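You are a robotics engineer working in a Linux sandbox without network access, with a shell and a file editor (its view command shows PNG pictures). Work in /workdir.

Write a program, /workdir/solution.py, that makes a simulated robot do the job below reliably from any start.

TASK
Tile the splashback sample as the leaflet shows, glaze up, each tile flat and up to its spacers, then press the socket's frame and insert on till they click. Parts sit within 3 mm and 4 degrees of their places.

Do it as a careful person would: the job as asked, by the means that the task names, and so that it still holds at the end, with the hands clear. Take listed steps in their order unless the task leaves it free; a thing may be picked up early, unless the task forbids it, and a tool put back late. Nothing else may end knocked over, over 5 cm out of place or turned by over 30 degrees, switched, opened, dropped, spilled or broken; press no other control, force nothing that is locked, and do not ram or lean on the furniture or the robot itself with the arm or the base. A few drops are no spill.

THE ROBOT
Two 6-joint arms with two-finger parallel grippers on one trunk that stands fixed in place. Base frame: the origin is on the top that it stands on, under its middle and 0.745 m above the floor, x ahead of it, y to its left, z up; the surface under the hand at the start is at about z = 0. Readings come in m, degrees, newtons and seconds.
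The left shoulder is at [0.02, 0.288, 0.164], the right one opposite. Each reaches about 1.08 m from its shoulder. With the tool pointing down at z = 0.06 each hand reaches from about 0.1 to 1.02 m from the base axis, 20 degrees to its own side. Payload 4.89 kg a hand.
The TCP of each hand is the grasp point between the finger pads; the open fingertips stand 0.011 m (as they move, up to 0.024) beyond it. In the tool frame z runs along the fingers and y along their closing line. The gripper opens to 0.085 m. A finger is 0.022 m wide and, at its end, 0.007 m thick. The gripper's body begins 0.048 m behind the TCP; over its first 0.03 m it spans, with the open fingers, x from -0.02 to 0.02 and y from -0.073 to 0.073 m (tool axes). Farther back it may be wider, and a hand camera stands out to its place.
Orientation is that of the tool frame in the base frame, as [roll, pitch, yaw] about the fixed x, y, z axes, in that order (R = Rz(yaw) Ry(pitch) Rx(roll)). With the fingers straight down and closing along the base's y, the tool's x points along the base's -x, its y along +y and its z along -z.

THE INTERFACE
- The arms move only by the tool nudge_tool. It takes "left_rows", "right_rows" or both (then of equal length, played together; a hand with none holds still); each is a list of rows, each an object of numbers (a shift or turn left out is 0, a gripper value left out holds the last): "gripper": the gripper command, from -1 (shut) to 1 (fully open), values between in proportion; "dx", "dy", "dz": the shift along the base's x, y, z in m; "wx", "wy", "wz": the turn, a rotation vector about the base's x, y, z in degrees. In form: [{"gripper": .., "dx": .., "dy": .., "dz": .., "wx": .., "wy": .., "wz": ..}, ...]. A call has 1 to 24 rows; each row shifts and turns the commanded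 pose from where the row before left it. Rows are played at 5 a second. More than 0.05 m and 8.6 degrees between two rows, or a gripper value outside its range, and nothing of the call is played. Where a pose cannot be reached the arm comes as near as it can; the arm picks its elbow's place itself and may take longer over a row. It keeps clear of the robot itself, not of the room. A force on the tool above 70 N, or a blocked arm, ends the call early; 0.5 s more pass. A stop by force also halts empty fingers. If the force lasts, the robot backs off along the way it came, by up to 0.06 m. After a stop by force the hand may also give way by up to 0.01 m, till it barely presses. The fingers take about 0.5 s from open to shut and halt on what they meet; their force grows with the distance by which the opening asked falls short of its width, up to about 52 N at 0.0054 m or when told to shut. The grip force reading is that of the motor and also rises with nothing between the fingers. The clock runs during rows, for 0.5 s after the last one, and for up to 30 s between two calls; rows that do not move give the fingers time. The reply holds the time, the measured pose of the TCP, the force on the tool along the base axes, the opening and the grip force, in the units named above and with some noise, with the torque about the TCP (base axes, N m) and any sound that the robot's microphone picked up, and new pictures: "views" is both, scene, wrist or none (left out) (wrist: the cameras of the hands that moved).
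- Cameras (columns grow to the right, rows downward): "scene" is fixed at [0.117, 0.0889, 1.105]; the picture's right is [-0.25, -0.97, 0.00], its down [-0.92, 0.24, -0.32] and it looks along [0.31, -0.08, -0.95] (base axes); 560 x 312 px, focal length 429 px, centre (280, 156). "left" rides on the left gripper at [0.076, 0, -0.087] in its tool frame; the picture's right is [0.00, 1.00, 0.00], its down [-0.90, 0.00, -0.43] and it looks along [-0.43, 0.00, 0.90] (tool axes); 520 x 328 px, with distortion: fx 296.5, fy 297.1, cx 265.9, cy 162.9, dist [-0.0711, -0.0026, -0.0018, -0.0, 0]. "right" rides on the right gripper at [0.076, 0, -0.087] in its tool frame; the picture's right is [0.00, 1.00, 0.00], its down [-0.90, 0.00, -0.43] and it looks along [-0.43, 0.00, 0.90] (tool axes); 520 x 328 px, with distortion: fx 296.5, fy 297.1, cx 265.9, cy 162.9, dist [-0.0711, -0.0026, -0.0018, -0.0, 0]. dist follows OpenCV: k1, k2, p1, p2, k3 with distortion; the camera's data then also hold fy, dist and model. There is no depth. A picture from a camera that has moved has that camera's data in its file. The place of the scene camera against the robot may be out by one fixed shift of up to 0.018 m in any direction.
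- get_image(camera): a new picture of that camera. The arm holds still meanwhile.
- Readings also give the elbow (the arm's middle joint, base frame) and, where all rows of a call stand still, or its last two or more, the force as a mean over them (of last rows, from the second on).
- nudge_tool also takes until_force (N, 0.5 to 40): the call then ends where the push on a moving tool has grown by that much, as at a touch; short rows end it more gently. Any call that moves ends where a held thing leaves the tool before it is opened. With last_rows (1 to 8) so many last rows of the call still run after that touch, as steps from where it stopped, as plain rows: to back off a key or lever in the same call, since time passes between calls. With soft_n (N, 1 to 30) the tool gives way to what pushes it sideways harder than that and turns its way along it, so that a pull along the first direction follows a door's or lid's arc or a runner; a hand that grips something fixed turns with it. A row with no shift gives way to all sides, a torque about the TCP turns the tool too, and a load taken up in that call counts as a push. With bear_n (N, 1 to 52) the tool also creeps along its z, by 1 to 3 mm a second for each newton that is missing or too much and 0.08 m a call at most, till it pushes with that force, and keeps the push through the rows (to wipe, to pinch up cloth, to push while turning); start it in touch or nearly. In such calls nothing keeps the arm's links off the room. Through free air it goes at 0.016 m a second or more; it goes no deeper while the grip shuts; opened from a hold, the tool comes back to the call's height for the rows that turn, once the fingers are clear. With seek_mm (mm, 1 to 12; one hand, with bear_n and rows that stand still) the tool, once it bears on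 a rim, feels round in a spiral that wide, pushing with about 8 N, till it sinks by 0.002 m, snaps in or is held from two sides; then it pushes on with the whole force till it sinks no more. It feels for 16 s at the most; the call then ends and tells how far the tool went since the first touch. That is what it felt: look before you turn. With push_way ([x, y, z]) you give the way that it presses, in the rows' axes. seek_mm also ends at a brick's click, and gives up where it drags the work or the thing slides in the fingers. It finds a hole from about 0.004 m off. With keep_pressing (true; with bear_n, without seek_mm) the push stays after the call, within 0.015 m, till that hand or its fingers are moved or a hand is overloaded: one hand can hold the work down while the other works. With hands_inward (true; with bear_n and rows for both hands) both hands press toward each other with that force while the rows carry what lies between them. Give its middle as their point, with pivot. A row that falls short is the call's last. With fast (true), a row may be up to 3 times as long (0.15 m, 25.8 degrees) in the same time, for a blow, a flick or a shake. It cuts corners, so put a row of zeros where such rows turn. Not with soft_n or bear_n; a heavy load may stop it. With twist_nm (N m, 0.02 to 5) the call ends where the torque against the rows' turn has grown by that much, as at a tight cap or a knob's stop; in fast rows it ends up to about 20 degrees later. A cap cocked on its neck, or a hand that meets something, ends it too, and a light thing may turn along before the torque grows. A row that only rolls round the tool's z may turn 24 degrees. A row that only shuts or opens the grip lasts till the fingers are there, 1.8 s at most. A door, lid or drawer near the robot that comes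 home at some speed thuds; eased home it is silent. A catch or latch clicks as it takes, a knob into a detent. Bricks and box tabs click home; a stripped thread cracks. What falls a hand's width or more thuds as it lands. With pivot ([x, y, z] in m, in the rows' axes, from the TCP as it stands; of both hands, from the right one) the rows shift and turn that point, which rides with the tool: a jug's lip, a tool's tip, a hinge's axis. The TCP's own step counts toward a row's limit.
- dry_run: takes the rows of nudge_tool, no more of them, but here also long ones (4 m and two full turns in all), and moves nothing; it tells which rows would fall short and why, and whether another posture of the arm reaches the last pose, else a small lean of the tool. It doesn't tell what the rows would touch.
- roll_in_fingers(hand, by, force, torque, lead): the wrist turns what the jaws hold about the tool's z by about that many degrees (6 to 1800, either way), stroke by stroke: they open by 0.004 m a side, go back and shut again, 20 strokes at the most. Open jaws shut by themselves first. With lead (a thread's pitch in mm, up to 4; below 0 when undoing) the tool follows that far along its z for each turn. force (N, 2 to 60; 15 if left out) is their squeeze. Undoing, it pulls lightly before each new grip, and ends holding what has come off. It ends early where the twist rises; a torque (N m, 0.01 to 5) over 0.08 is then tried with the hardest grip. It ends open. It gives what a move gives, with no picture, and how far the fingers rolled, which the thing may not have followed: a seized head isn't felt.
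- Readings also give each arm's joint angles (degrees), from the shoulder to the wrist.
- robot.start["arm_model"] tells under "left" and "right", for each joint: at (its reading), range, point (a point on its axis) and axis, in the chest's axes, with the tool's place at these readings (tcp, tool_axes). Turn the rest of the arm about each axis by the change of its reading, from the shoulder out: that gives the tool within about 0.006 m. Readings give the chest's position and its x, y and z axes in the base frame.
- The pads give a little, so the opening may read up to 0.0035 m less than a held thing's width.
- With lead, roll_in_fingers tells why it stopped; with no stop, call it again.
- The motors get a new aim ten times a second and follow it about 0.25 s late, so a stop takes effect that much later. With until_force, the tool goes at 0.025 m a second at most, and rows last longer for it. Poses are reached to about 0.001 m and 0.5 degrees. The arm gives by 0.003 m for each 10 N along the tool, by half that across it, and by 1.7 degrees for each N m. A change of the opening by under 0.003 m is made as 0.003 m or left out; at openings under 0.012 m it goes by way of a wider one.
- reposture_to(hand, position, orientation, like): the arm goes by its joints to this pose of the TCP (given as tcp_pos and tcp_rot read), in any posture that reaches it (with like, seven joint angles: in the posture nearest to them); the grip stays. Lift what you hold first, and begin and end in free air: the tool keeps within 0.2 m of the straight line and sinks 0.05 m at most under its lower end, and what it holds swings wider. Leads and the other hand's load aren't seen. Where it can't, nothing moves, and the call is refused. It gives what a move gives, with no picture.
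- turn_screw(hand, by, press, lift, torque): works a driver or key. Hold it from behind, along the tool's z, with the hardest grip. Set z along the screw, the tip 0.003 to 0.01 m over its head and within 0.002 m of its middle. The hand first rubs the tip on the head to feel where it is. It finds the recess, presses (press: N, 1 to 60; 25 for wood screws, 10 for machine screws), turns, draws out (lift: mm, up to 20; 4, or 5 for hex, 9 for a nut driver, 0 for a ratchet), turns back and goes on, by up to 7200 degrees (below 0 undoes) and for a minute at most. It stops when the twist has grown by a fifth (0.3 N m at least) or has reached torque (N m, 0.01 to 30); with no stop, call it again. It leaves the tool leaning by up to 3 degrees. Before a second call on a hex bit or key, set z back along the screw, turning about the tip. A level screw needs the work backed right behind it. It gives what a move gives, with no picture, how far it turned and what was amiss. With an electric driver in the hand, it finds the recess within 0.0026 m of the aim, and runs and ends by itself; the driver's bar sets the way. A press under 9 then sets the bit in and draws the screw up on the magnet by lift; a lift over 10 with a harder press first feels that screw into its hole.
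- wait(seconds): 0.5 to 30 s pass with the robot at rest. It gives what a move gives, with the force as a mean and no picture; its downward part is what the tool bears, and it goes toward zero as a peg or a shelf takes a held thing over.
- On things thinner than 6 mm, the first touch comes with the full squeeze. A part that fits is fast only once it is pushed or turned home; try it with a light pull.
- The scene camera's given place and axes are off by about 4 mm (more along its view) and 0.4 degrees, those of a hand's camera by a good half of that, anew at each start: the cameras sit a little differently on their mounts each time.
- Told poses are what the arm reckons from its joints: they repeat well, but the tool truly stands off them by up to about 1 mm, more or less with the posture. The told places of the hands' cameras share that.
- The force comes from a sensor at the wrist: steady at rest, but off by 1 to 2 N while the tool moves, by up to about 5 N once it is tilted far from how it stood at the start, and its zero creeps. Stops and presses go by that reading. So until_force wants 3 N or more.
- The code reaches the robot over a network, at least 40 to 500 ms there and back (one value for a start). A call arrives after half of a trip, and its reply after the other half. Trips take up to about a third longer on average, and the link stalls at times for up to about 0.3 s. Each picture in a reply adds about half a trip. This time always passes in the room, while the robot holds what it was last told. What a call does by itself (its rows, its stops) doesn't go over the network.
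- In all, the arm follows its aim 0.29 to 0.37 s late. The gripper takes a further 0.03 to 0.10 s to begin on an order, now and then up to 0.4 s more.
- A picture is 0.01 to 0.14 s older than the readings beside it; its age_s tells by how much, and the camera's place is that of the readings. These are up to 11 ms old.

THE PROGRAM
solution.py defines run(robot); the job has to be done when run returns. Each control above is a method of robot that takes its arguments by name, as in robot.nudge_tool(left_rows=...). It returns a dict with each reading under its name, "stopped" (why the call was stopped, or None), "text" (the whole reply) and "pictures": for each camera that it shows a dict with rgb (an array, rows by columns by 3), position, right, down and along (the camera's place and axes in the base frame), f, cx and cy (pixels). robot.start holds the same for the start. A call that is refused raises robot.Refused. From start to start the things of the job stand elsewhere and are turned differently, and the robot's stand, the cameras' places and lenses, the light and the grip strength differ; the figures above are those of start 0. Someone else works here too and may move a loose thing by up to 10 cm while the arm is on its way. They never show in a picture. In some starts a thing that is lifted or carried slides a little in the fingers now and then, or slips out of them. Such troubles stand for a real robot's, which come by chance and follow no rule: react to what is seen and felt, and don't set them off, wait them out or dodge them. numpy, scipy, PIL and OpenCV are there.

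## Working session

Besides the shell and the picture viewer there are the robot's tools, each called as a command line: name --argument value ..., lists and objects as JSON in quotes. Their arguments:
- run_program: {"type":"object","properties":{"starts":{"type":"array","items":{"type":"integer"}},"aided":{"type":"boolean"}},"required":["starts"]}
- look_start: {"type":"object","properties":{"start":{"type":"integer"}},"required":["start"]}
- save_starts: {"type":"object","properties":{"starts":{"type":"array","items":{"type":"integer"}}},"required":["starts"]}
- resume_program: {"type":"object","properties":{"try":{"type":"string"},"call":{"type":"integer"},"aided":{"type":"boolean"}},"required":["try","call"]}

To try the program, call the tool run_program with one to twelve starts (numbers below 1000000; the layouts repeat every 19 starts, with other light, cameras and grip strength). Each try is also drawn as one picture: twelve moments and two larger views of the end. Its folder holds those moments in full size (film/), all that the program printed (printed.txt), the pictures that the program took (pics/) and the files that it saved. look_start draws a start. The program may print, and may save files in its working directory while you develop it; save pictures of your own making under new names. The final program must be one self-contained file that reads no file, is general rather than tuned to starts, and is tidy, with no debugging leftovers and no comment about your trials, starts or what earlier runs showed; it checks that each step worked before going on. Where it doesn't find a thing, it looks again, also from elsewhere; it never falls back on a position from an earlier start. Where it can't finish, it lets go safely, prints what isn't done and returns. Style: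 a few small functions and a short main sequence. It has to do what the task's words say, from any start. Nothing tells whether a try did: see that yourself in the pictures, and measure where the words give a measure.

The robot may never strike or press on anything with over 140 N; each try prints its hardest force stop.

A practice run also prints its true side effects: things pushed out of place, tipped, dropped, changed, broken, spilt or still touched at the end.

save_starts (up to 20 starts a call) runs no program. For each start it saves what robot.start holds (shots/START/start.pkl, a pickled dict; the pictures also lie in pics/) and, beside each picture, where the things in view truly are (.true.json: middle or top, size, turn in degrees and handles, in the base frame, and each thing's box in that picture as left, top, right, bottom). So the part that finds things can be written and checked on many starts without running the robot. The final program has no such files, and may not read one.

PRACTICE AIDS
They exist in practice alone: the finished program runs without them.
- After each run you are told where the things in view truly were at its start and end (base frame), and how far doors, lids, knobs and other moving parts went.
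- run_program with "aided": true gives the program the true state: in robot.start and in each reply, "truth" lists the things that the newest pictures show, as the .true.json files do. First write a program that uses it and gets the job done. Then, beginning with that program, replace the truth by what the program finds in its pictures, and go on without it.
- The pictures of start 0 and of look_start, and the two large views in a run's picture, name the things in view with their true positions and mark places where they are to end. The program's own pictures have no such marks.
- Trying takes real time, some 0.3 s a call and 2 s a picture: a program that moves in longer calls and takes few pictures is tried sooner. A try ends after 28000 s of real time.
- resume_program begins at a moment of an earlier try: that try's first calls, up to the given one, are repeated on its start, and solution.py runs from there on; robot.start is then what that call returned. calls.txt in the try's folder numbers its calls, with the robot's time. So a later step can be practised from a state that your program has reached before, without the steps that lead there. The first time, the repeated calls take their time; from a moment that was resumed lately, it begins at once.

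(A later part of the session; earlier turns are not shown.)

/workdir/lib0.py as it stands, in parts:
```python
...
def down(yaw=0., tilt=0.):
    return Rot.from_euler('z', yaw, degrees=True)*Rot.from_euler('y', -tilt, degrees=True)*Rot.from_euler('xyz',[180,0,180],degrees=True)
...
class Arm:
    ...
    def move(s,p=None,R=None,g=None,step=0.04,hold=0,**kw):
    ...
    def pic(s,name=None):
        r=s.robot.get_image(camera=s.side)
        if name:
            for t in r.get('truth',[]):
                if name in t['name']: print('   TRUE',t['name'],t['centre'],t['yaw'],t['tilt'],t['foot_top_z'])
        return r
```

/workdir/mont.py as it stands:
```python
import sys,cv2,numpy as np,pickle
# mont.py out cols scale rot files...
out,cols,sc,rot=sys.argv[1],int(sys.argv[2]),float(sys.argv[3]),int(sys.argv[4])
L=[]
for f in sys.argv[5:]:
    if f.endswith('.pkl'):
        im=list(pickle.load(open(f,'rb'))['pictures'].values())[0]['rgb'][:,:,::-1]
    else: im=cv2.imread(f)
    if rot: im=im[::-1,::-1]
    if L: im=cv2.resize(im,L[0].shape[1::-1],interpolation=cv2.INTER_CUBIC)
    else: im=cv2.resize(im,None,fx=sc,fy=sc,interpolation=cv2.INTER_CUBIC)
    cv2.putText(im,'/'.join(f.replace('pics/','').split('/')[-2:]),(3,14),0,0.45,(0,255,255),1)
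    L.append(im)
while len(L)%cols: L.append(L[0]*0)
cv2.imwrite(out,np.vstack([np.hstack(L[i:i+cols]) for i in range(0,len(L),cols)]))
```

run_program --starts '[4,6,7,11,3,2,8,10]' --aided true

```text
start 4: the program ran to its end; ended at 30 s after 29 calls; force stops 0; side effects: none; picture: runs/007_start4/film.png
truly, at the start (base frame, m): sample wall block middle [0.428, 0.06, 0.04], turned -90.0 degrees; left corner cut tile middle [0.475, 0.365, 0.02], turned -90.0 degrees; right corner cut tile middle [0.475, -0.245, 0.02], turned -90.0 degrees; whole tile middle [0.39, 0.365, 0.02], turned -90.0 degrees; notched tile middle [0.39, -0.245, 0.02], turned -90.0 degrees; half tile middle [0.305, 0.42, 0.02], turned -90.0 degrees; half tile middle [0.305, 0.31, 0.02], turned -90.0 degrees; half tile middle [0.305, -0.19, 0.02], turned -90.0 degrees; half tile middle [0.305, -0.3, 0.02], turned -90.0 degrees; socket frame middle [0.168, 0.293, 0.005], turned -64.0 degrees; socket insert middle [0.25, -0.084, 0.024], turned -140.0 degrees; splashback leaflet middle [0.643, 0.06, 0.133], turned -90.0 degrees; tiling kit board middle [0.385, 0.06, 0.016], turned -90.0 degrees
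truly, at the end (base frame, m): sample wall block middle [0.428, 0.06, 0.04], turned -90.0 degrees; left corner cut tile middle [0.475, 0.365, 0.02], turned -90.0 degrees; right corner cut tile middle [0.475, -0.245, 0.02], turned -90.0 degrees; whole tile middle [0.39, 0.365, 0.02], turned -90.0 degrees; notched tile middle [0.39, -0.245, 0.02], turned -90.0 degrees; half tile middle [0.305, 0.42, 0.02], turned -90.0 degrees; half tile middle [0.305, 0.31, 0.02], turned -90.0 degrees; half tile middle [0.305, -0.19, 0.02], turned -90.0 degrees; half tile middle [0.305, -0.3, 0.02], turned -90.0 degrees; socket frame middle [0.168, 0.293, 0.005], turned -64.0 degrees; socket insert middle [0.25, -0.084, 0.024], turned -140.0 degrees; tiling kit board middle [0.385, 0.06, 0.016], turned -90.0 degrees; splashback leaflet middle [0.643, 0.06, 0.133], turned -90.0 degrees

start 6: the program ran to its end; ended at 25 s after 24 calls; force stops 0; side effects: none; picture: runs/007_start6/film.png
truly, at the start (base frame, m): sample wall block middle [0.403, -0.048, 0.04], turned -91.0 degrees; left corner cut tile middle [0.455, 0.256, 0.02], turned -91.0 degrees; right corner cut tile middle [0.445, -0.353, 0.02], turned -91.0 degrees; whole tile middle [0.37, 0.258, 0.02], turned -91.0 degrees; notched tile middle [0.36, -0.352, 0.02], turned -91.0 degrees; half tile middle [0.286, 0.314, 0.02], turned -91.0 degrees; half tile middle [0.284, 0.204, 0.02], turned -91.0 degrees; half tile middle [0.276, -0.296, 0.02], turned -91.0 degrees; half tile middle [0.274, -0.406, 0.02], turned -91.0 degrees; socket frame middle [0.19, 0.279, 0.012], turned 158.0 degrees; socket insert middle [0.18, -0.263, 0.02], turned -61.0 degrees; splashback leaflet middle [0.64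, -0.038, 0.133], turned -90.0 degrees; tiling kit board middle [0.36, -0.047, 0.016], turned -91.0 degrees
truly, at the end (base frame, m): sample wall block middle [0.403, -0.048, 0.04], turned -91.0 degrees; left corner cut tile middle [0.455, 0.256, 0.02], turned -91.0 degrees; right corner cut tile middle [0.445, -0.353, 0.02], turned -91.0 degrees; whole tile middle [0.37, 0.258, 0.02], turned -91.0 degrees; notched tile middle [0.36, -0.352, 0.02], turned -91.0 degrees; half tile middle [0.286, 0.314, 0.02], turned -91.0 degrees; half tile middle [0.284, 0.204, 0.02], turned -91.0 degrees; half tile middle [0.276, -0.296, 0.02], turned -91.0 degrees; half tile middle [0.274, -0.406, 0.02], turned -91.0 degrees; socket frame middle [0.19, 0.279, 0.012], turned 158.0 degrees; socket insert middle [0.18, -0.263, 0.02], turned -61.0 degrees; tiling kit board middle [0.36, -0.047, 0.016], turned -91.0 degrees; splashback leaflet middle [0.64, -0.038, 0.133], turned -90.0 degrees

start 7: the program ran to its end; ended at 42 s after 34 calls; force stops 0; side effects: none; picture: runs/007_start7/film.png
truly, at the start (base frame, m): sample wall block middle [0.428, 0.06, 0.04], turned -90.0 degrees; left corner cut tile middle [0.475, 0.365, 0.02], turned -90.0 degrees; right corner cut tile middle [0.475, -0.245, 0.02], turned -90.0 degrees; whole tile middle [0.39, 0.365, 0.02], turned -90.0 degrees; notched tile middle [0.39, -0.245, 0.02], turned -90.0 degrees; half tile middle [0.305, 0.42, 0.02], turned -90.0 degrees; half tile middle [0.305, 0.31, 0.02], turned -90.0 degrees; half tile middle [0.305, -0.19, 0.02], turned -90.0 degrees; half tile middle [0.305, -0.3, 0.02], turned -90.0 degrees; socket frame middle [0.219, 0.134, 0.012], turned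 12.0 degrees; socket insert middle [0.182, -0.048, 0.015], turned -46.0 degrees; splashback leaflet middle [0.648, 0.066, 0.133], turned -89.0 degrees; tiling kit board middle [0.385, 0.06, 0.016], turned -90.0 degrees
truly, at the end (base frame, m): sample wall block middle [0.428, 0.06, 0.04], turned -90.0 degrees; left corner cut tile middle [0.475, 0.365, 0.02], turned -90.0 degrees; right corner cut tile middle [0.475, -0.245, 0.02], turned -90.0 degrees; whole tile middle [0.39, 0.365, 0.02], turned -90.0 degrees; notched tile middle [0.39, -0.245, 0.02], turned -90.0 degrees; half tile middle [0.305, 0.42, 0.02], turned -90.0 degrees; half tile middle [0.305, 0.31, 0.02], turned -90.0 degrees; half tile middle [0.305, -0.19, 0.02], turned -90.0 degrees; socket frame middle [0.219, 0.134, 0.012], turned 12.0 degrees; socket insert middle [0.182, -0.048, 0.015], turned -46.0 degrees; tiling kit board middle [0.385, 0.06, 0.016], turned -90.0 degrees

start 11: the program ran to its end; ended at 33 s after 29 calls; force stops 0; side effects: none; picture: runs/007_start11/film.png
truly, at the start (base frame, m): sample wall block middle [0.378, 0.01, 0.04], turned -90.0 degrees; left corner cut tile middle [0.425, 0.315, 0.02], turned -90.0 degrees; right corner cut tile middle [0.425, -0.295, 0.02], turned -90.0 degrees; whole tile middle [0.34, 0.315, 0.02], turned -90.0 degrees; notched tile middle [0.34, -0.295, 0.02], turned -90.0 degrees; half tile middle [0.255, 0.37, 0.02], turned -90.0 degrees; half tile middle [0.255, 0.26, 0.02], turned -90.0 degrees; half tile middle [0.255, -0.24, 0.02], turned -90.0 degrees; half tile middle [0.255, -0.35, 0.02], turned -90.0 degrees; socket frame middle [0.156, 0.143, 0.011], turned -131.0 degrees; socket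 insert middle [0.175, -0.104, 0.023], turned -115.0 degrees; splashback leaflet middle [0.607, 0.037, 0.133], turned -91.0 degrees; tiling kit board middle [0.335, 0.01, 0.016], turned -90.0 degrees
truly, at the end (base frame, m): sample wall block middle [0.378, 0.01, 0.04], turned -90.0 degrees; left corner cut tile middle [0.425, 0.315, 0.02], turned -90.0 degrees; right corner cut tile middle [0.425, -0.295, 0.02], turned -90.0 degrees; whole tile middle [0.34, 0.315, 0.02], turned -90.0 degrees; notched tile middle [0.34, -0.295, 0.02], turned -90.0 degrees; half tile middle [0.255, 0.37, 0.02], turned -90.0 degrees; half tile middle [0.255, 0.26, 0.02], turned -90.0 degrees; half tile middle [0.255, -0.24, 0.02], turned -90.0 degrees; half tile middle [0.255, -0.35, 0.02], turned -90.0 degrees; socket frame middle [0.156, 0.143, 0.011], turned -131.0 degrees; socket insert middle [0.175, -0.104, 0.023], turned -115.0 degrees; tiling kit board middle [0.335, 0.01, 0.016], turned -90.0 degrees; splashback leaflet middle [0.607, 0.037, 0.133], turned -91.0 degrees

start 3: the program ran to its end; ended at 35 s after 34 calls; force stops 0; side effects: none; picture: runs/007_start3/film.png
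truly, at the start (base frame, m): sample wall block middle [0.406, 0.025, 0.04], turned -90.0 degrees; left corner cut tile middle [0.45, 0.33, 0.02], turned -90.0 degrees; right corner cut tile middle [0.455, -0.28, 0.02], turned -90.0 degrees; whole tile middle [0.365, 0.329, 0.02], turned -90.0 degrees; notched tile middle [0.37, -0.281, 0.02], turned -90.0 degrees; half tile middle [0.28, 0.384, 0.02], turned -90.0 degrees; half tile middle [0.281, 0.274, 0.02], turned -90.0 degrees; half tile middle [0.285, -0.226, 0.02], turned -90.0 degrees; half tile middle [0.286, -0.336, 0.02], turned -90.0 degrees; socket frame middle [0.238, 0.06, 0.014], turned 167.0 degrees; socket insert middle [0.222, -0.139, 0.024], turned -109.0 degrees; splashback leaflet middle [0.646, 0.108, 0.133], turned -87.0 degrees; tiling kit board middle [0.363, 0.024, 0.016], turned -90.0 degrees
truly, at the end (base frame, m): sample wall block middle [0.406, 0.025, 0.04], turned -90.0 degrees; left corner cut tile middle [0.45, 0.33, 0.02], turned -90.0 degrees; right corner cut tile middle [0.455, -0.28, 0.02], turned -90.0 degrees; whole tile middle [0.365, 0.329, 0.02], turned -90.0 degrees; notched tile middle [0.37, -0.281, 0.02], turned -90.0 degrees; half tile middle [0.28, 0.384, 0.02], turned -90.0 degrees; half tile middle [0.281, 0.274, 0.02], turned -90.0 degrees; half tile middle [0.285, -0.226, 0.02], turned -90.0 degrees; half tile middle [0.286, -0.336, 0.02], turned -90.0 degrees; socket frame middle [0.238, 0.06, 0.014], turned 167.0 degrees; socket insert middle [0.222, -0.139, 0.024], turned -109.0 degrees; tiling kit board middle [0.363, 0.024, 0.016], turned -90.0 degrees

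start 2: the program ran to its end; ended at 30 s after 29 calls; force stops 0; side effects: none; picture: runs/007_start2/film.png
truly, at the start (base frame, m): sample wall block middle [0.395, -0.034, 0.04], turned -87.0 degrees; left corner cut tile middle [0.428, 0.272, 0.02], turned -87.0 degrees; right corner cut tile middle [0.456, -0.337, 0.02], turned -87.0 degrees; whole tile middle [0.343, 0.269, 0.02], turned -87.0 degrees; notched tile middle [0.371, -0.341, 0.02], turned -87.0 degrees; half tile middle [0.256, 0.32, 0.02], turned -87.0 degrees; half tile middle [0.261, 0.21, 0.02], turned -87.0 degrees; half tile middle [0.284, -0.29, 0.02], turned -87.0 degrees; half tile middle [0.289, -0.4, 0.02], turned -87.0 degrees; socket frame middle [0.144, 0.223, 0.01], turned 63.0 degrees; socket insert middle [0.223, 0.124, 0.024], turned -178.0 degrees; splashback leaflet middle [0.643, -0.04, 0.133], turned -90.0 degrees; tiling kit board middle [0.352, -0.036, 0.016], turned -87.0 degrees
truly, at the end (base frame, m): sample wall block middle [0.395, -0.034, 0.04], turned -87.0 degrees; left corner cut tile middle [0.428, 0.272, 0.02], turned -87.0 degrees; right corner cut tile middle [0.456, -0.337, 0.02], turned -87.0 degrees; whole tile middle [0.343, 0.269, 0.02], turned -87.0 degrees; notched tile middle [0.371, -0.341, 0.02], turned -87.0 degrees; half tile middle [0.256, 0.32, 0.02], turned -87.0 degrees; half tile middle [0.261, 0.21, 0.02], turned -87.0 degrees; half tile middle [0.289, -0.4, 0.02], turned -87.0 degrees; socket frame middle [0.144, 0.223, 0.01], turned 63.0 degrees; socket insert middle [0.223, 0.124, 0.024], turned -178.0 degrees; tiling kit board middle [0.352, -0.036, 0.016], turned -87.0 degrees; splashback leaflet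 middle [0.643, -0.04, 0.133], turned -90.0 degrees

start 8: the program ran to its end; ended at 35 s after 29 calls; force stops 0; side effects: none; picture: runs/007_start8/film.png
truly, at the start (base frame, m): sample wall block middle [0.378, 0.01, 0.04], turned -90.0 degrees; left corner cut tile middle [0.425, 0.315, 0.02], turned -90.0 degrees; right corner cut tile middle [0.425, -0.295, 0.02], turned -90.0 degrees; whole tile middle [0.34, 0.315, 0.02], turned -90.0 degrees; notched tile middle [0.34, -0.295, 0.02], turned -90.0 degrees; half tile middle [0.255, 0.37, 0.02], turned -90.0 degrees; half tile middle [0.255, 0.26, 0.02], turned -90.0 degrees; half tile middle [0.255, -0.24, 0.02], turned -90.0 degrees; half tile middle [0.255, -0.35, 0.02], turned -90.0 degrees; socket frame middle [0.1, 0.176, 0.005], turned 79.0 degrees; socket insert middle [0.154, -0.077, 0.019], turned 97.0 degrees; splashback leaflet middle [0.6, -0.02, 0.133], turned -90.0 degrees; tiling kit board middle [0.335, 0.01, 0.016], turned -90.0 degrees
truly, at the end (base frame, m): sample wall block middle [0.378, 0.01, 0.04], turned -90.0 degrees; left corner cut tile middle [0.425, 0.315, 0.02], turned -90.0 degrees; right corner cut tile middle [0.425, -0.295, 0.02], turned -90.0 degrees; whole tile middle [0.34, 0.315, 0.02], turned -90.0 degrees; notched tile middle [0.34, -0.295, 0.02], turned -90.0 degrees; half tile middle [0.255, 0.37, 0.02], turned -90.0 degrees; half tile middle [0.255, 0.26, 0.02], turned -90.0 degrees; half tile middle [0.255, -0.24, 0.02], turned -90.0 degrees; half tile middle [0.255, -0.35, 0.02], turned -90.0 degrees; socket frame middle [0.1, 0.176, 0.005], turned 79.0 degrees; socket insert middle [0.154, -0.077, 0.019], turned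 97.0 degrees; tiling kit board middle [0.335, 0.01, 0.016], turned -90.0 degrees; splashback leaflet middle [0.6, -0.02, 0.133], turned -90.0 degrees

start 10: the program ran to its end; ended at 44 s after 34 calls; force stops 0; side effects: none; picture: runs/007_start10/film.png
truly, at the start (base frame, m): sample wall block middle [0.412, 0.043, 0.04], turned -91.0 degrees; left corner cut tile middle [0.466, 0.347, 0.02], turned -91.0 degrees; right corner cut tile middle [0.452, -0.263, 0.02], turned -91.0 degrees; whole tile middle [0.381, 0.349, 0.02], turned -91.0 degrees; notched tile middle [0.367, -0.261, 0.02], turned -91.0 degrees; half tile middle [0.297, 0.406, 0.02], turned -91.0 degrees; half tile middle [0.294, 0.296, 0.02], turned -91.0 degrees; half tile middle [0.283, -0.204, 0.02], turned -91.0 degrees; half tile middle [0.281, -0.314, 0.02], turned -91.0 degrees; socket frame middle [0.228, 0.129, 0.014], turned -118.0 degrees; socket insert middle [0.183, -0.156, 0.019], turned 18.0 degrees; splashback leaflet middle [0.653, 0.017, 0.133], turned -90.0 degrees; tiling kit board middle [0.369, 0.044, 0.016], turned -91.0 degrees
truly, at the end (base frame, m): sample wall block middle [0.412, 0.043, 0.04], turned -91.0 degrees; left corner cut tile middle [0.466, 0.347, 0.02], turned -91.0 degrees; right corner cut tile middle [0.452, -0.263, 0.02], turned -91.0 degrees; whole tile middle [0.381, 0.349, 0.02], turned -91.0 degrees; notched tile middle [0.367, -0.261, 0.02], turned -91.0 degrees; half tile middle [0.297, 0.406, 0.02], turned -91.0 degrees; half tile middle [0.294, 0.296, 0.02], turned -91.0 degrees; half tile middle [0.283, -0.204, 0.02], turned -91.0 degrees; half tile middle [0.281, -0.314, 0.02], turned -91.0 degrees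; socket frame middle [0.228, 0.129, 0.014], turned -118.0 degrees; socket insert middle [0.183, -0.156, 0.019], turned 18.0 degrees; tiling kit board middle [0.369, 0.044, 0.016], turned -91.0 degrees
```

```bash
cd /workdir; for R in runs/007*; do echo $R; grep -v "every row" $R/log.txt | grep -v "joint 6" | tr -s ' ' | cut -c1-130; done; python3 mont.py v/a.png 4 0.9 1 $(for s in 4 6 3 10; do for n in ovLM ovR wallL frameLo; do ls runs/007_start$s/$n.pkl; done; done)
```

```text
runs/007_start10
[33.3, 26.9, 0.0, 2.8, 29.7, 90.1, -56.5] [0.3925, 0.0412, 0.642]
runs/007_start11
[33.3, 27.7, 0.0, 1.0, 28.8, 90.2, -56.9] [0.3931, 0.0419, 0.6421]
right socket frame [0.156 0.143] -41.0 right : row 1 (row 1: the arm would meet the other arm; short by 0.014 m and 4.0 degrees; 
right socket frame [0.156 0.143] 49.0 right : row 1 (row 1: the arm would meet the other arm; short by 0.016 m and 0.0 degrees; 
right socket frame [0.156 0.143] 139.0 right : row 1 (row 1: the arm would meet the other arm; short by 0.016 m and 5.0 degrees; 
runs/007_start2
[33.4, 26.4, 0.0, 3.8, 30.5, 90.0, -56.7] [0.3926, 0.0397, 0.6421]
right socket frame [0.144 0.223] 63.0 right : row 1, 2 (row 1: the arm would meet the other arm; short by 0.103 m and 4.0 degree
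right socket frame [0.144 0.223] 153.0 right : row 1, 2 (row 1: the arm would meet the other arm; short by 0.103 m and 29.0 degre
right socket frame [0.144 0.223] -117.0 right : row 1, 2 (row 1: the arm would meet the other arm; short by 0.103 m and 43.0 degre
right socket frame [0.144 0.223] -27.0 right : row 1, 2 (row 1: the arm would meet the other arm; short by 0.104 m and 19.0 degre
runs/007_start3
[33.3, 27.3, 0.0, 2.0, 29.5, 90.1, -56.7] [0.3937, 0.0408, 0.6422]
runs/007_start4
[33.5, 27.1, 0.0, 2.3, 29.6, 90.0, -56.6] [0.3922, 0.0396, 0.6421]
right socket frame [0.168 0.293] -64.0 right : row 1, 2 (row 1: the arm would meet the other arm; short by 0.119 m and 30.0 degre
right socket frame [0.168 0.293] 26.0 right : row 1, 2 (row 1: the arm would meet the other arm; short by 0.12 m and 5.0 degrees
right socket frame [0.168 0.293] 116.0 right : row 1, 2 (row 1: the arm would meet the other arm; short by 0.121 m and 20.0 degre
right socket frame [0.168 0.293] -154.0 right : row 1, 2 (row 1: the arm would meet the other arm; short by 0.121 m and 44.0 degre
runs/007_start6
[33.4, 27.6, 0.0, 1.1, 29.0, 90.0, -56.4] [0.3926, 0.0403, 0.6422]
right socket frame [0.19 0.279] 158.0 right : row 1 (row 1: the arm would meet the other arm; short by 0.016 m and 4.0 degrees; 
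right socket frame [0.19 0.279] -112.0 right : row 1, 2 (row 1: the arm would meet the other arm; short by 0.015 m and 6.0 degree
right socket frame [0.19 0.279] -22.0 right : row 1 (row 1: the arm would meet the other arm; short by 0.016 m and 3.0 degrees; 
right socket frame [0.19 0.279] 68.0 right : row 1 (row 1: the arm would meet the other arm; short by 0.016 m and 1.0 degrees; 
right socket insert [ 0.18 -0.263] -61.0 right : row 1, 2 (row 1: the arm would meet the robot's body; short by 0.011 m and 5.0 de
right socket insert [ 0.18 -0.263] 29.0 right : row 2 (row 2: the arm would meet the robot's body; short by 0.095 m and 0.0 degree
right socket insert [ 0.18 -0.263] 119.0 right : row 1, 2 (row 1: the arm would meet the robot's body; short by 0.014 m and 4.0 de
runs/007_start7
[33.3, 26.9, 0.0, 2.9, 29.9, 89.9, -56.9] [0.3935, 0.0404, 0.6416]
runs/007_start8
[33.5, 27.5, 0.0, 1.5, 29.1, 90.1, -56.3] [0.3923, 0.0405, 0.6424]
right socket frame [0.1 0.176] 79.0 right : row 1, 2 (row 1: the arm would meet the other arm; short by 0.09 m and 8.0 degrees
right socket frame [0.1 0.176] 169.0 right : row 1, 2 (row 1: the arm would meet the other arm; short by 0.089 m and 29.0 degre
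right socket frame [0.1 0.176] -101.0 right : row 1, 2 (row 1: the arm would meet the other arm; short by 0.089 m and 35.0 degre
right socket frame [0.1 0.176] -11.0 right : row 1, 2 (row 1: the arm would meet the other arm; short by 0.088 m and 13.0 degrels: cannot access 'runs/007_start4/frameLo.pkl': No such file or directory
ls: cannot access 'runs/007_start6/frameLo.pkl': No such file or directory
```

View /workdir/v/a.png

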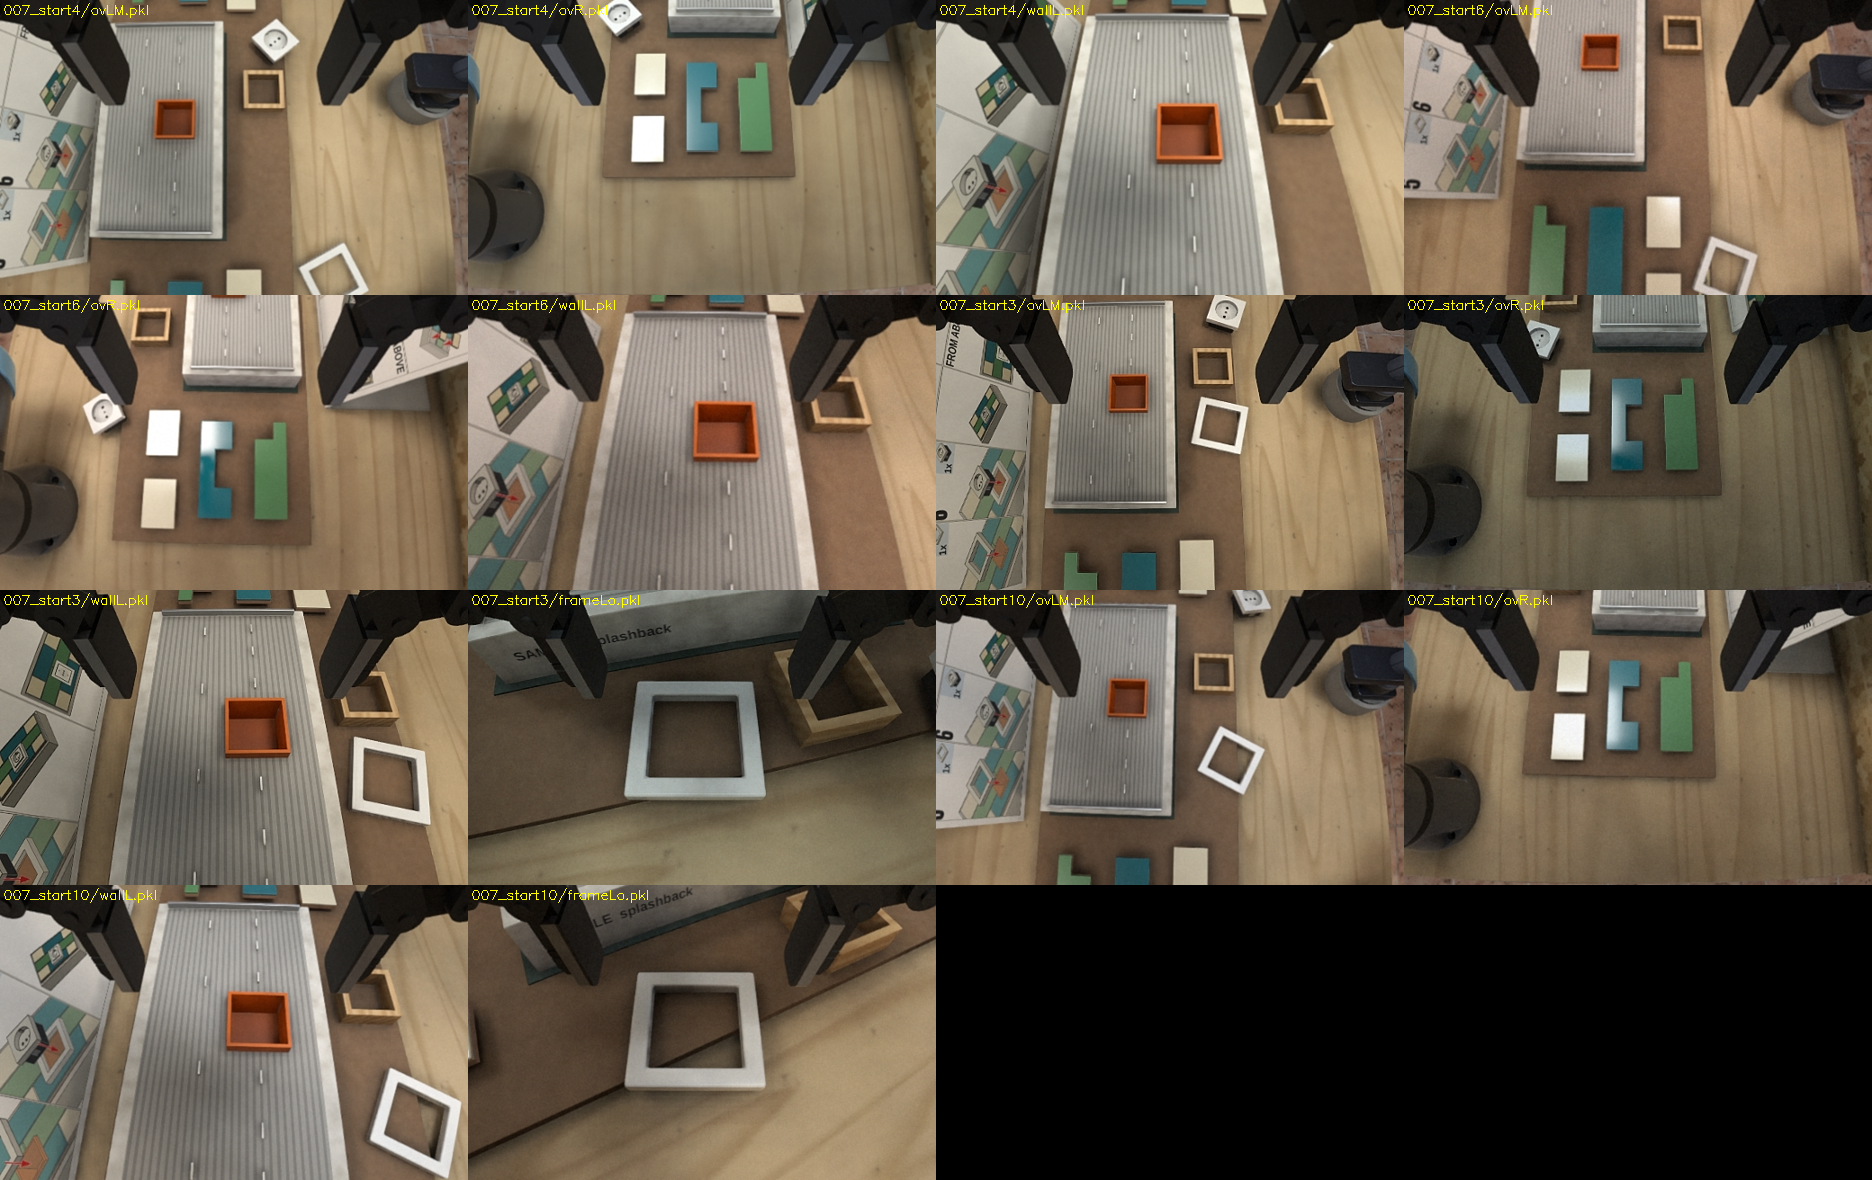

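```bash
cd /workdir; cat lib0.py > solution.py; cat >> solution.py <<'EOF'
def row(a,b,Ra,Rb):
    return dict(zip(('dx','dy','dz','wx','wy','wz'),map(float,np.r_[np.array(b)-a,(Rb*Ra.inv()).as_rotvec(degrees=True)])))
def run(robot):
    L=Arm(robot,'left'); R=Arm(robot,'right')
    log=open('log.txt','w')
    L.move([0.42,0.3,0.33],down(-40,0))
    L.move([0.36,0.66,0.3],down(10,0)); L.pic()
    L.move([0.02,0.78,0.3],down(70,0)); print(L.r['left_joint angles'],L.r['left_tcp_pos'],L.r['left_elbow'],file=log); L.pic()
    robot.get_image(camera='scene')
    R.move([0.38,-0.2,0.33],down(45,0))
    R.move([0.35,-0.05,0.16],down(45,0))
    A=R
    for y in np.arange(0.52,-0.5,-0.06):
        line=f'{y:5.2f} '
        for x in (0.09,0.15,0.2,0.25,0.29):
            for yaw in (-90,0,90,180):
                up=np.r_[x,y,0.11]; c=np.r_[x,y,0.02]
                r=robot.dry_run(**{A.side+'_rows':[row(A.p,up,A.R,down(yaw)),row(up,c,down(yaw),down(yaw))]})
                t=r['text']
                line+='+' if 'every row' in t else 'j' if 'joint' in t else 'o' if 'other arm' in t else 'b' if 'body' in t else '?'
            line+=' '
        print(line,file=log)
    log.close()
EOF
```

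```text
(no output)
```

run_program --starts '[11]' --aided true

```text
start 11: the program ran to its end; ended at 77 s after 348 calls; force stops 0; side effects: none; picture: runs/008_start11/film.png
truly, at the start (base frame, m): sample wall block middle [0.378, 0.01, 0.04], turned -90.0 degrees; left corner cut tile middle [0.425, 0.315, 0.02], turned -90.0 degrees; right corner cut tile middle [0.425, -0.295, 0.02], turned -90.0 degrees; whole tile middle [0.34, 0.315, 0.02], turned -90.0 degrees; notched tile middle [0.34, -0.295, 0.02], turned -90.0 degrees; half tile middle [0.255, 0.37, 0.02], turned -90.0 degrees; half tile middle [0.255, 0.26, 0.02], turned -90.0 degrees; half tile middle [0.255, -0.24, 0.02], turned -90.0 degrees; half tile middle [0.255, -0.35, 0.02], turned -90.0 degrees; socket frame middle [0.156, 0.143, 0.011], turned -131.0 degrees; socket insert middle [0.175, -0.104, 0.023], turned -115.0 degrees; splashback leaflet middle [0.607, 0.037, 0.133], turned -91.0 degrees; tiling kit board middle [0.335, 0.01, 0.016], turned -90.0 degrees
truly, at the end (base frame, m): sample wall block middle [0.378, 0.01, 0.04], turned -90.0 degrees; left corner cut tile middle [0.425, 0.315, 0.02], turned -90.0 degrees; right corner cut tile middle [0.425, -0.295, 0.02], turned -90.0 degrees; whole tile middle [0.34, 0.315, 0.02], turned -90.0 degrees; notched tile middle [0.34, -0.295, 0.02], turned -90.0 degrees; half tile middle [0.255, 0.37, 0.02], turned -90.0 degrees; half tile middle [0.255, 0.26, 0.02], turned -90.0 degrees; half tile middle [0.255, -0.24, 0.02], turned -90.0 degrees; half tile middle [0.255, -0.35, 0.02], turned -90.0 degrees; socket frame middle [0.156, 0.143, 0.011], turned -131.0 degrees; tiling kit board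 middle [0.335, 0.01, 0.016], turned -90.0 degrees; splashback leaflet middle [0.607, 0.037, 0.133], turned -91.0 degrees
```

```bash
cd /workdir; R=$(ls -d runs/* | tail -1); cat $R/log.txt; python3 mont.py v/a.png 3 1.0 0 $(ls $R/pics/*.png | tail -3)
```

```text
[-118.1, -21.4, 0.0, 114.0, 92.6, 90.0, -48.2] [0.0196, 0.7798, 0.2998] [0.139, 0.286, 0.56]
 0.52 oooo oooo oooo oooo oooo 
 0.46 oooo oooo oooo oooo oooo 
 0.40 oooo oooo oooo oooo oooo 
 0.34 oooo oooo oooo oooo ++++ 
 0.28 oo+o o+++ ++++ ++++ ++++ 
 0.22 ++++ ++++ ++++ ++++ ++++ 
 0.16 ++++ ++++ ++++ ++++ ++++ 
 0.10 ++++ ++++ ++++ ++++ ++++ 
 0.04 b+b+ ++++ ++++ ++++ ++++ 
-0.02 bbb+ ++++ ++++ ++++ ++++ 
-0.08 ++++ ++++ ++++ ++++ ++++ 
-0.14 ++++ ++++ ++++ ++++ ++++ 
-0.20 bbbb bbbb ++++ ++++ ++++ 
-0.26 bbbb bbbb bbbb bbbb ++++ 
-0.32 bbbb bbbb bbbj bbbj bbbj 
-0.38 bbbb bbbb bbb? bbbj bbbj 
-0.44 bbbb bbbb bbbb bbbj bbbj 
```

View /workdir/v/a.png

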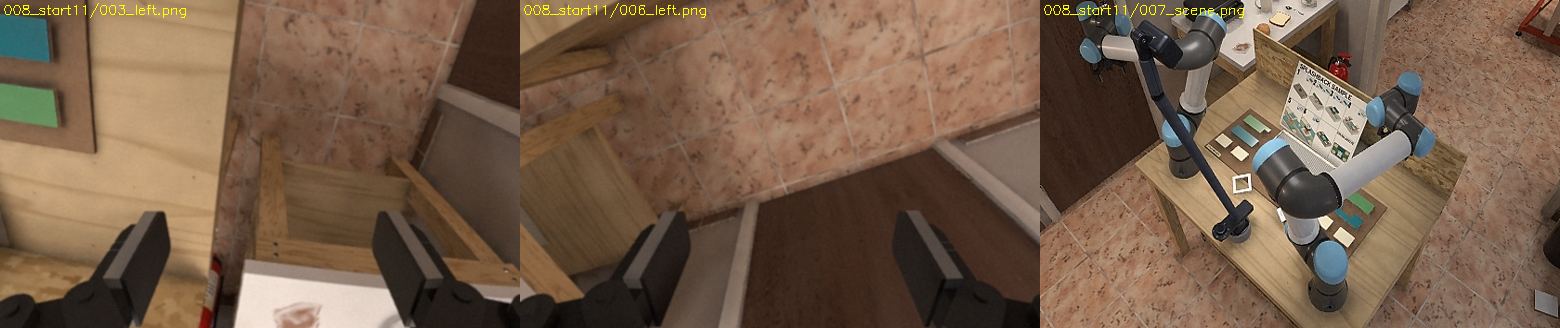

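```bash
cd /workdir; cat > vis1.py <<'EOF'
import cv2, numpy as np, pickle, glob
from numpy.linalg import inv, norm
from scipy.spatial.transform import Rotation

def pose(shift=(0,0,0), turn=(0,0,0)):
    T=np.eye(4); T[:3,:3]=Rotation.from_rotvec(turn,degrees=True).as_matrix(); T[:3,3]=shift; return T
def turn_of(T): return Rotation.from_matrix(T[:3,:3]).as_rotvec(degrees=True)
def apply(T,p): return np.asarray(p,float)@T[:3,:3].T+T[:3,3]
def rect(a,b,z=0,x=0): return [(x-a,-b,z),(x+a,-b,z),(x+a,b,z),(x-a,b,z),(x-a,-b,z)]
class Shape:
    def __init__(s,lines,thick=0,step=2.):
        P,T,E=[],[],[]
        k=0
        for line in lines:
            for a,b in zip(np.array(line[:-1],float),np.array(line[1:],float)):
                L=norm(b-a); t=(b-a)/L
                for d in (np.linspace(2,L-2,int(L/step)) if L>6 else [L/2]):
                    P.append(a+t*d); T.append(t); E.append(k)
                k+=L>6
            k+=L<=6
        s.points,s.along,s.edge=map(np.array,(P,T,E)); s.thick=thick
class View:
    def __init__(s,pic,tool=None,fix=np.eye(4)):
        s.pic=pic
        C=np.eye(4); C[:3]=np.array([pic['right'],pic['down'],pic['along'],pic['position']*1000]).T
        s.tool=tool; s.camera=tool@fix@inv(tool)@C
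        rgb=cv2.GaussianBlur(pic['rgb'].astype(np.float32),(0,0),0.7)
        s.rgb=rgb
    def project(s,X):
        p=s.pic; c=apply(inv(s.camera),X); z=np.maximum(c[...,2],1)
        x=np.clip(c[...,0]/z,-1.3,1.3); y=np.clip(c[...,1]/z,-1.3,1.3)
        k1,k2,p1,p2,k3=p['dist']; r=x*x+y*y; k=1+k1*r+k2*r*r+k3*r**3
        return np.stack([p['f']*(x*k+2*p1*x*y+p2*(r+2*x*x))+p['cx'], p['fy']*(y*k+p1*(r+2*y*y)+2*p2*x*y)+p['cy']],-1)
    def sample(s,img,uv):
        uv=uv.astype(np.float32); return cv2.remap(img,uv[...,0],uv[...,1],cv2.INTER_LINEAR)
def toolpose(p,R):
    T=np.eye(4); T[:3,:3]=R.as_matrix(); T[:3,3]=np.array(p)*1000; return T
def load(f):
    r=pickle.load(open(f,'rb')); return list(r['pictures'].values())[0],toolpose(*r['tcp']),r
GAMMA=1.0
def edges(v,shape,T,reach):
    X=apply(T,shape.points); uv=v.project(X)
    t=v.project(apply(T,shape.points+shape.along))-uv; t/=norm(t,axis=1,keepdims=True)+1e-9
    n=np.c_[-t[:,1],t[:,0]]
    s=np.arange(-np.ceil(reach)-1,np.ceil(reach)+1.1,0.5)
    line=uv[:,None]+s[None,:,None]*n[:,None]
    prof=sum(v.sample(v.rgb,line+k*t[:,None]) for k in (-1.5,0,1.5))/3
    g=norm(prof[:,2:]-prof[:,:-2],axis=2); s=s[1:-1]
    peak=(g[:,1:-1]>=g[:,:-2])&(g[:,1:-1]>g[:,2:])&(g[:,1:-1]>5)
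    i=np.argmax(peak*np.sqrt(g[:,1:-1])*np.exp(-(s[1:-1]/reach)**2),1)+1; a=np.arange(len(g))
    off=s[i]+0.25*(g[a,i+1]-g[a,i-1])/(2*g[a,i]-g[a,i-1]-g[a,i+1]+1e-6)
    ok=peak[a,i-1]&(uv>4).all(1)&(uv<np.array([515,323])).all(1)
    return uv,n,off,ok
def fit(views,shape,guess,slack,reaches=(8,5,3,2,2)):
    d=np.zeros(6); W=np.diag(1/np.array(slack,float)**2)
    at=lambda d: guess@pose(d[:3],d[3:])
    for reach in reaches:
        J,r,K=[],[],[]
        for v in views:
            uv,n,off,ok=edges(v,shape,at(d),reach)
            J.append(np.array([((v.project(apply(at(d+e*.1),shape.points))-uv)*n).sum(1)*10 for e in np.eye(6)]).T[ok]); r.append(off[ok]); K.append(np.where(ok)[0])
        J,r=np.vstack(J),np.concatenate(r); step=np.zeros(6)
        for sc in (reach,reach/2,reach/4,reach/4):
            w=1/(1+((r-J@step)/sc)**2)**2/1.5
            step=np.linalg.solve(J.T*w@J+W,J.T@(w*r)-W@d)
        d+=step
    return at(d),np.sum(np.abs(r-J@step)<0.8)/len(shape.points)/len(views)
def edge_res(v,shape,T,reach=3):
    uv,n,off,ok=edges(v,shape,T,reach)
    out=np.cross(shape.along,[0,0,1]); sc=((v.project(apply(T,shape.points+out))-uv)*n).sum(1)
    return np.array([np.median((off/sc)[ok&(shape.edge==k)]) if (ok&(shape.edge==k)).sum()>2 else np.nan for k in range(shape.edge.max()+1)])
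def draw(v,items,S=2):
    im=cv2.resize(v.pic['rgb'],None,fx=S,fy=S,interpolation=cv2.INTER_CUBIC)[:,:,::-1].copy()
    for sh,T in items:
        for u in (v.project(apply(T,sh.points))+.5)*S-.5: cv2.circle(im,(int(round(u[0])),int(round(u[1]))),0,(0,0,255),1)
    return im
EOF
cat > t1.py <<'EOF'
from vis1 import *
np.set_printoptions(precision=2,suppress=True,linewidth=170)
h=42.65
def fingers(tip=10.7,far=-11,near=9.0,base=-26.8):
    L=[]
    for s in (1,-1):
        for l in ([(far,s*h,-24),(far,s*h,9)],[(-9,s*h,tip),(9,s*h,tip)],[(near,s*(h-1),tip),(near,s*(h+8),tip)],[(11,s*(h+8),base),(11,s*(h+.5),base)]):
            L.append(l[::s])
    return Shape(L,step=1.)
F=fingers()
def calib(pic,tool,F=F):
    v=View(pic,tool)
    best=max((fit([v],F,tool@pose((dx,dy,0)),(3,3,3,.25,.25,.25),(6,4,2)) for dx in (-3,0,3) for dy in (-3,0,3)),key=lambda r:r[1])
    g=tool.copy(); g[:3,3]=best[0][:3,3]
    T,sc=fit([v],F,g,(3,3,3,.25,.25,.25),(2,2))
    return v,T,sc
if __name__=='__main__':
  A=[];E=[]
  for f in sorted(glob.glob('runs/007*/wall?.pkl')):
    pic,tool,r=load(f); v,T,sc=calib(pic,tool); D=inv(tool)@T
    uv,n,off,ok=edges(v,F,T,3)
    e=[np.median(off[ok&(F.edge==k)]) for k in range(8)]
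    pic2,tool2,_=load(f.replace('wallL','ovL').replace('wallR','ovR')); _,T2,sc2=calib(pic2,tool2); D2=inv(tool2)@T2
    print(f[9:-4],D[:3,3],turn_of(D),round(sc,2),np.array(e),D2[:3,3]-D[:3,3],(inv(tool)@v.camera)[:3,3]); A.append(np.r_[D[:3,3],turn_of(D)]); E.append(e)
  print(np.mean(A,0),np.std(A,0),np.nanmedian(E,0))
EOF
python3 t1.py 2>/dev/null | tr -s ' '
```

```text
start10/wallL [-0.02 -3.18 1.1 ] [-0.2 0.06 0.2 ] 0.88 [ 0.06 -0.32 1.2 -0.57 0.06 -0.16 0.91 0.15] [-0.08 0.1 -0.22] [ 75.7 0.14 -87.2 ]
start10/wallR [-2.34 1.02 -0.59] [-0.15 -0.04 0.13] 0.93 [-0.01 0.02 1.41 -0.04 0.05 -0.15 0.64 0.17] [-0.01 -0.33 -0.19] [ 75.55 0.09 -86.67]
start11/wallL [-0.36 1.84 -0.77] [-0.03 0.05 0.02] 0.78 [ 0.1 -0.15 1.14 -0.13 -0. -1.82 0.03 -0.01] [ 0.51 0.03 -0.09] [ 75.6 -0.12 -87.4 ]
start11/wallR [-0.36 1.18 -0.94] [ 0.13 -0.05 -0.06] 0.87 [-0. -0.01 1.07 0.17 -0.02 0.05 1.4 0.12] [-0.03 -0.2 -0.23] [ 75.75 0.47 -86.27]
start2/wallL [-0.53 -1.73 4.17] [-0.08 -0.09 0.12] 0.95 [-0.02 0.07 0.75 0.09 0.05 -0.04 0.77 0.14] [ 0.34 0.14 -0.09] [ 75.7 -0.52 -87.5 ]
start2/wallR [-0.58 -0.75 -1.92] [-0.1 0.14 0.1 ] 0.74 [ 0.44 -0.37 -0.1 -0.49 0.02 -0.13 -0.31 -0.62] [ 1.92 0.91 -2.49] [ 75.85 0.29 -86.3 ]
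start3/wallL [ 1.64 -0.19 -0.5 ] [-0.1 -0.05 0.09] 0.92 [ 0.01 0.01 0.9 0.06 0.03 -0.05 0.5 0.18] [-0.02 -0.12 -0.23] [ 76. -0.13 -87.2 ]
start3/wallR [ 0.87 -1.12 0.77] [-0.2 -0.05 0.18] 0.87 [ 0.04 -2.41 0.79 -0.01 0.12 -0.13 0.47 0.28] [0.01 0.35 0.25] [ 75.9 -0.1 -86.84]
start4/wallL [ 2.33 2.7 -3.54] [-0.09 -0.03 0.07] 0.9 [ 0.05 -0.03 1.03 -0.01 0.04 -0.03 0.5 0.27] [-0.23 -0.21 -0.18] [ 76.15 0.31 -87.27]
start4/wallR [ 0.16 -0.01 -1.3 ] [ 0.07 -0.07 -0.08] 0.9 [ 0.04 -0.04 0.85 0.05 -0.01 0.05 1.11 0.07] [ 0.31 0.24 -0.01] [ 75.45 0.37 -86.67]
start6/wallL [ 2.06 0.42 -2.59] [ 0.08 0. -0.04] 0.88 [ 0.06 -0.1 1.16 -0.01 0.06 -0.19 0.45 -0.07] [-0.32 -0.21 -0.28] [ 76. 0.45 -87.13]
start6/wallR [0.75 0.1 2.37] [-0. -0.02 0.03] 0.99 [ 0.12 -0.25 0.55 -0.09 0.07 -0.12 0.22 0.13] [ 0.05 0.16 -0.56] [ 75.65 -0.15 -86.23]
start7/wallL [-2.15 1.81 0.21] [-0.05 0.02 0.05] 0.9 [ 0.02 -0.03 1.47 -0.01 0.11 -0.32 0.41 -0.07] [-0.18 -0.1 -0.45] [ 76.2 -0.22 -87.3 ]
start7/wallR [ 0.72 -1.26 2.68] [ 0.03 -0.08 -0.02] 0.8 [ 0.02 -2.52 0.34 0.27 0.02 0.01 1.05 0.01] [-0.13 0.6 0.19] [ 75.8 -0.25 -86.7 ]
start8/wallL [ 0.65 -1.32 -1.4 ] [ 0.01 -0.02 0.01] 0.9 [ 0.02 -0.04 1.31 -0.01 0.01 0.01 0.38 0.18] [ 0.29 -0.02 -0.24] [ 75.75 -0.35 -87.17]
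start8/wallR [ 1.08 -0.93 -0.13] [-0.03 -0.01 0. ] 0.73 [ 0.02 -1.87 0.94 -0.06 0.02 -0.02 1.17 0.05] [-0.15 -0.21 0.14] [ 76. -0.05 -86.84]
[ 0.24 -0.09 -0.15 -0.04 -0.02 0.05] [1.27 1.49 1.94 0.09 0.06 0.08] [ 0.03 -0.07 0.99 -0.01 0.03 -0.09 0.5 0.12]
```

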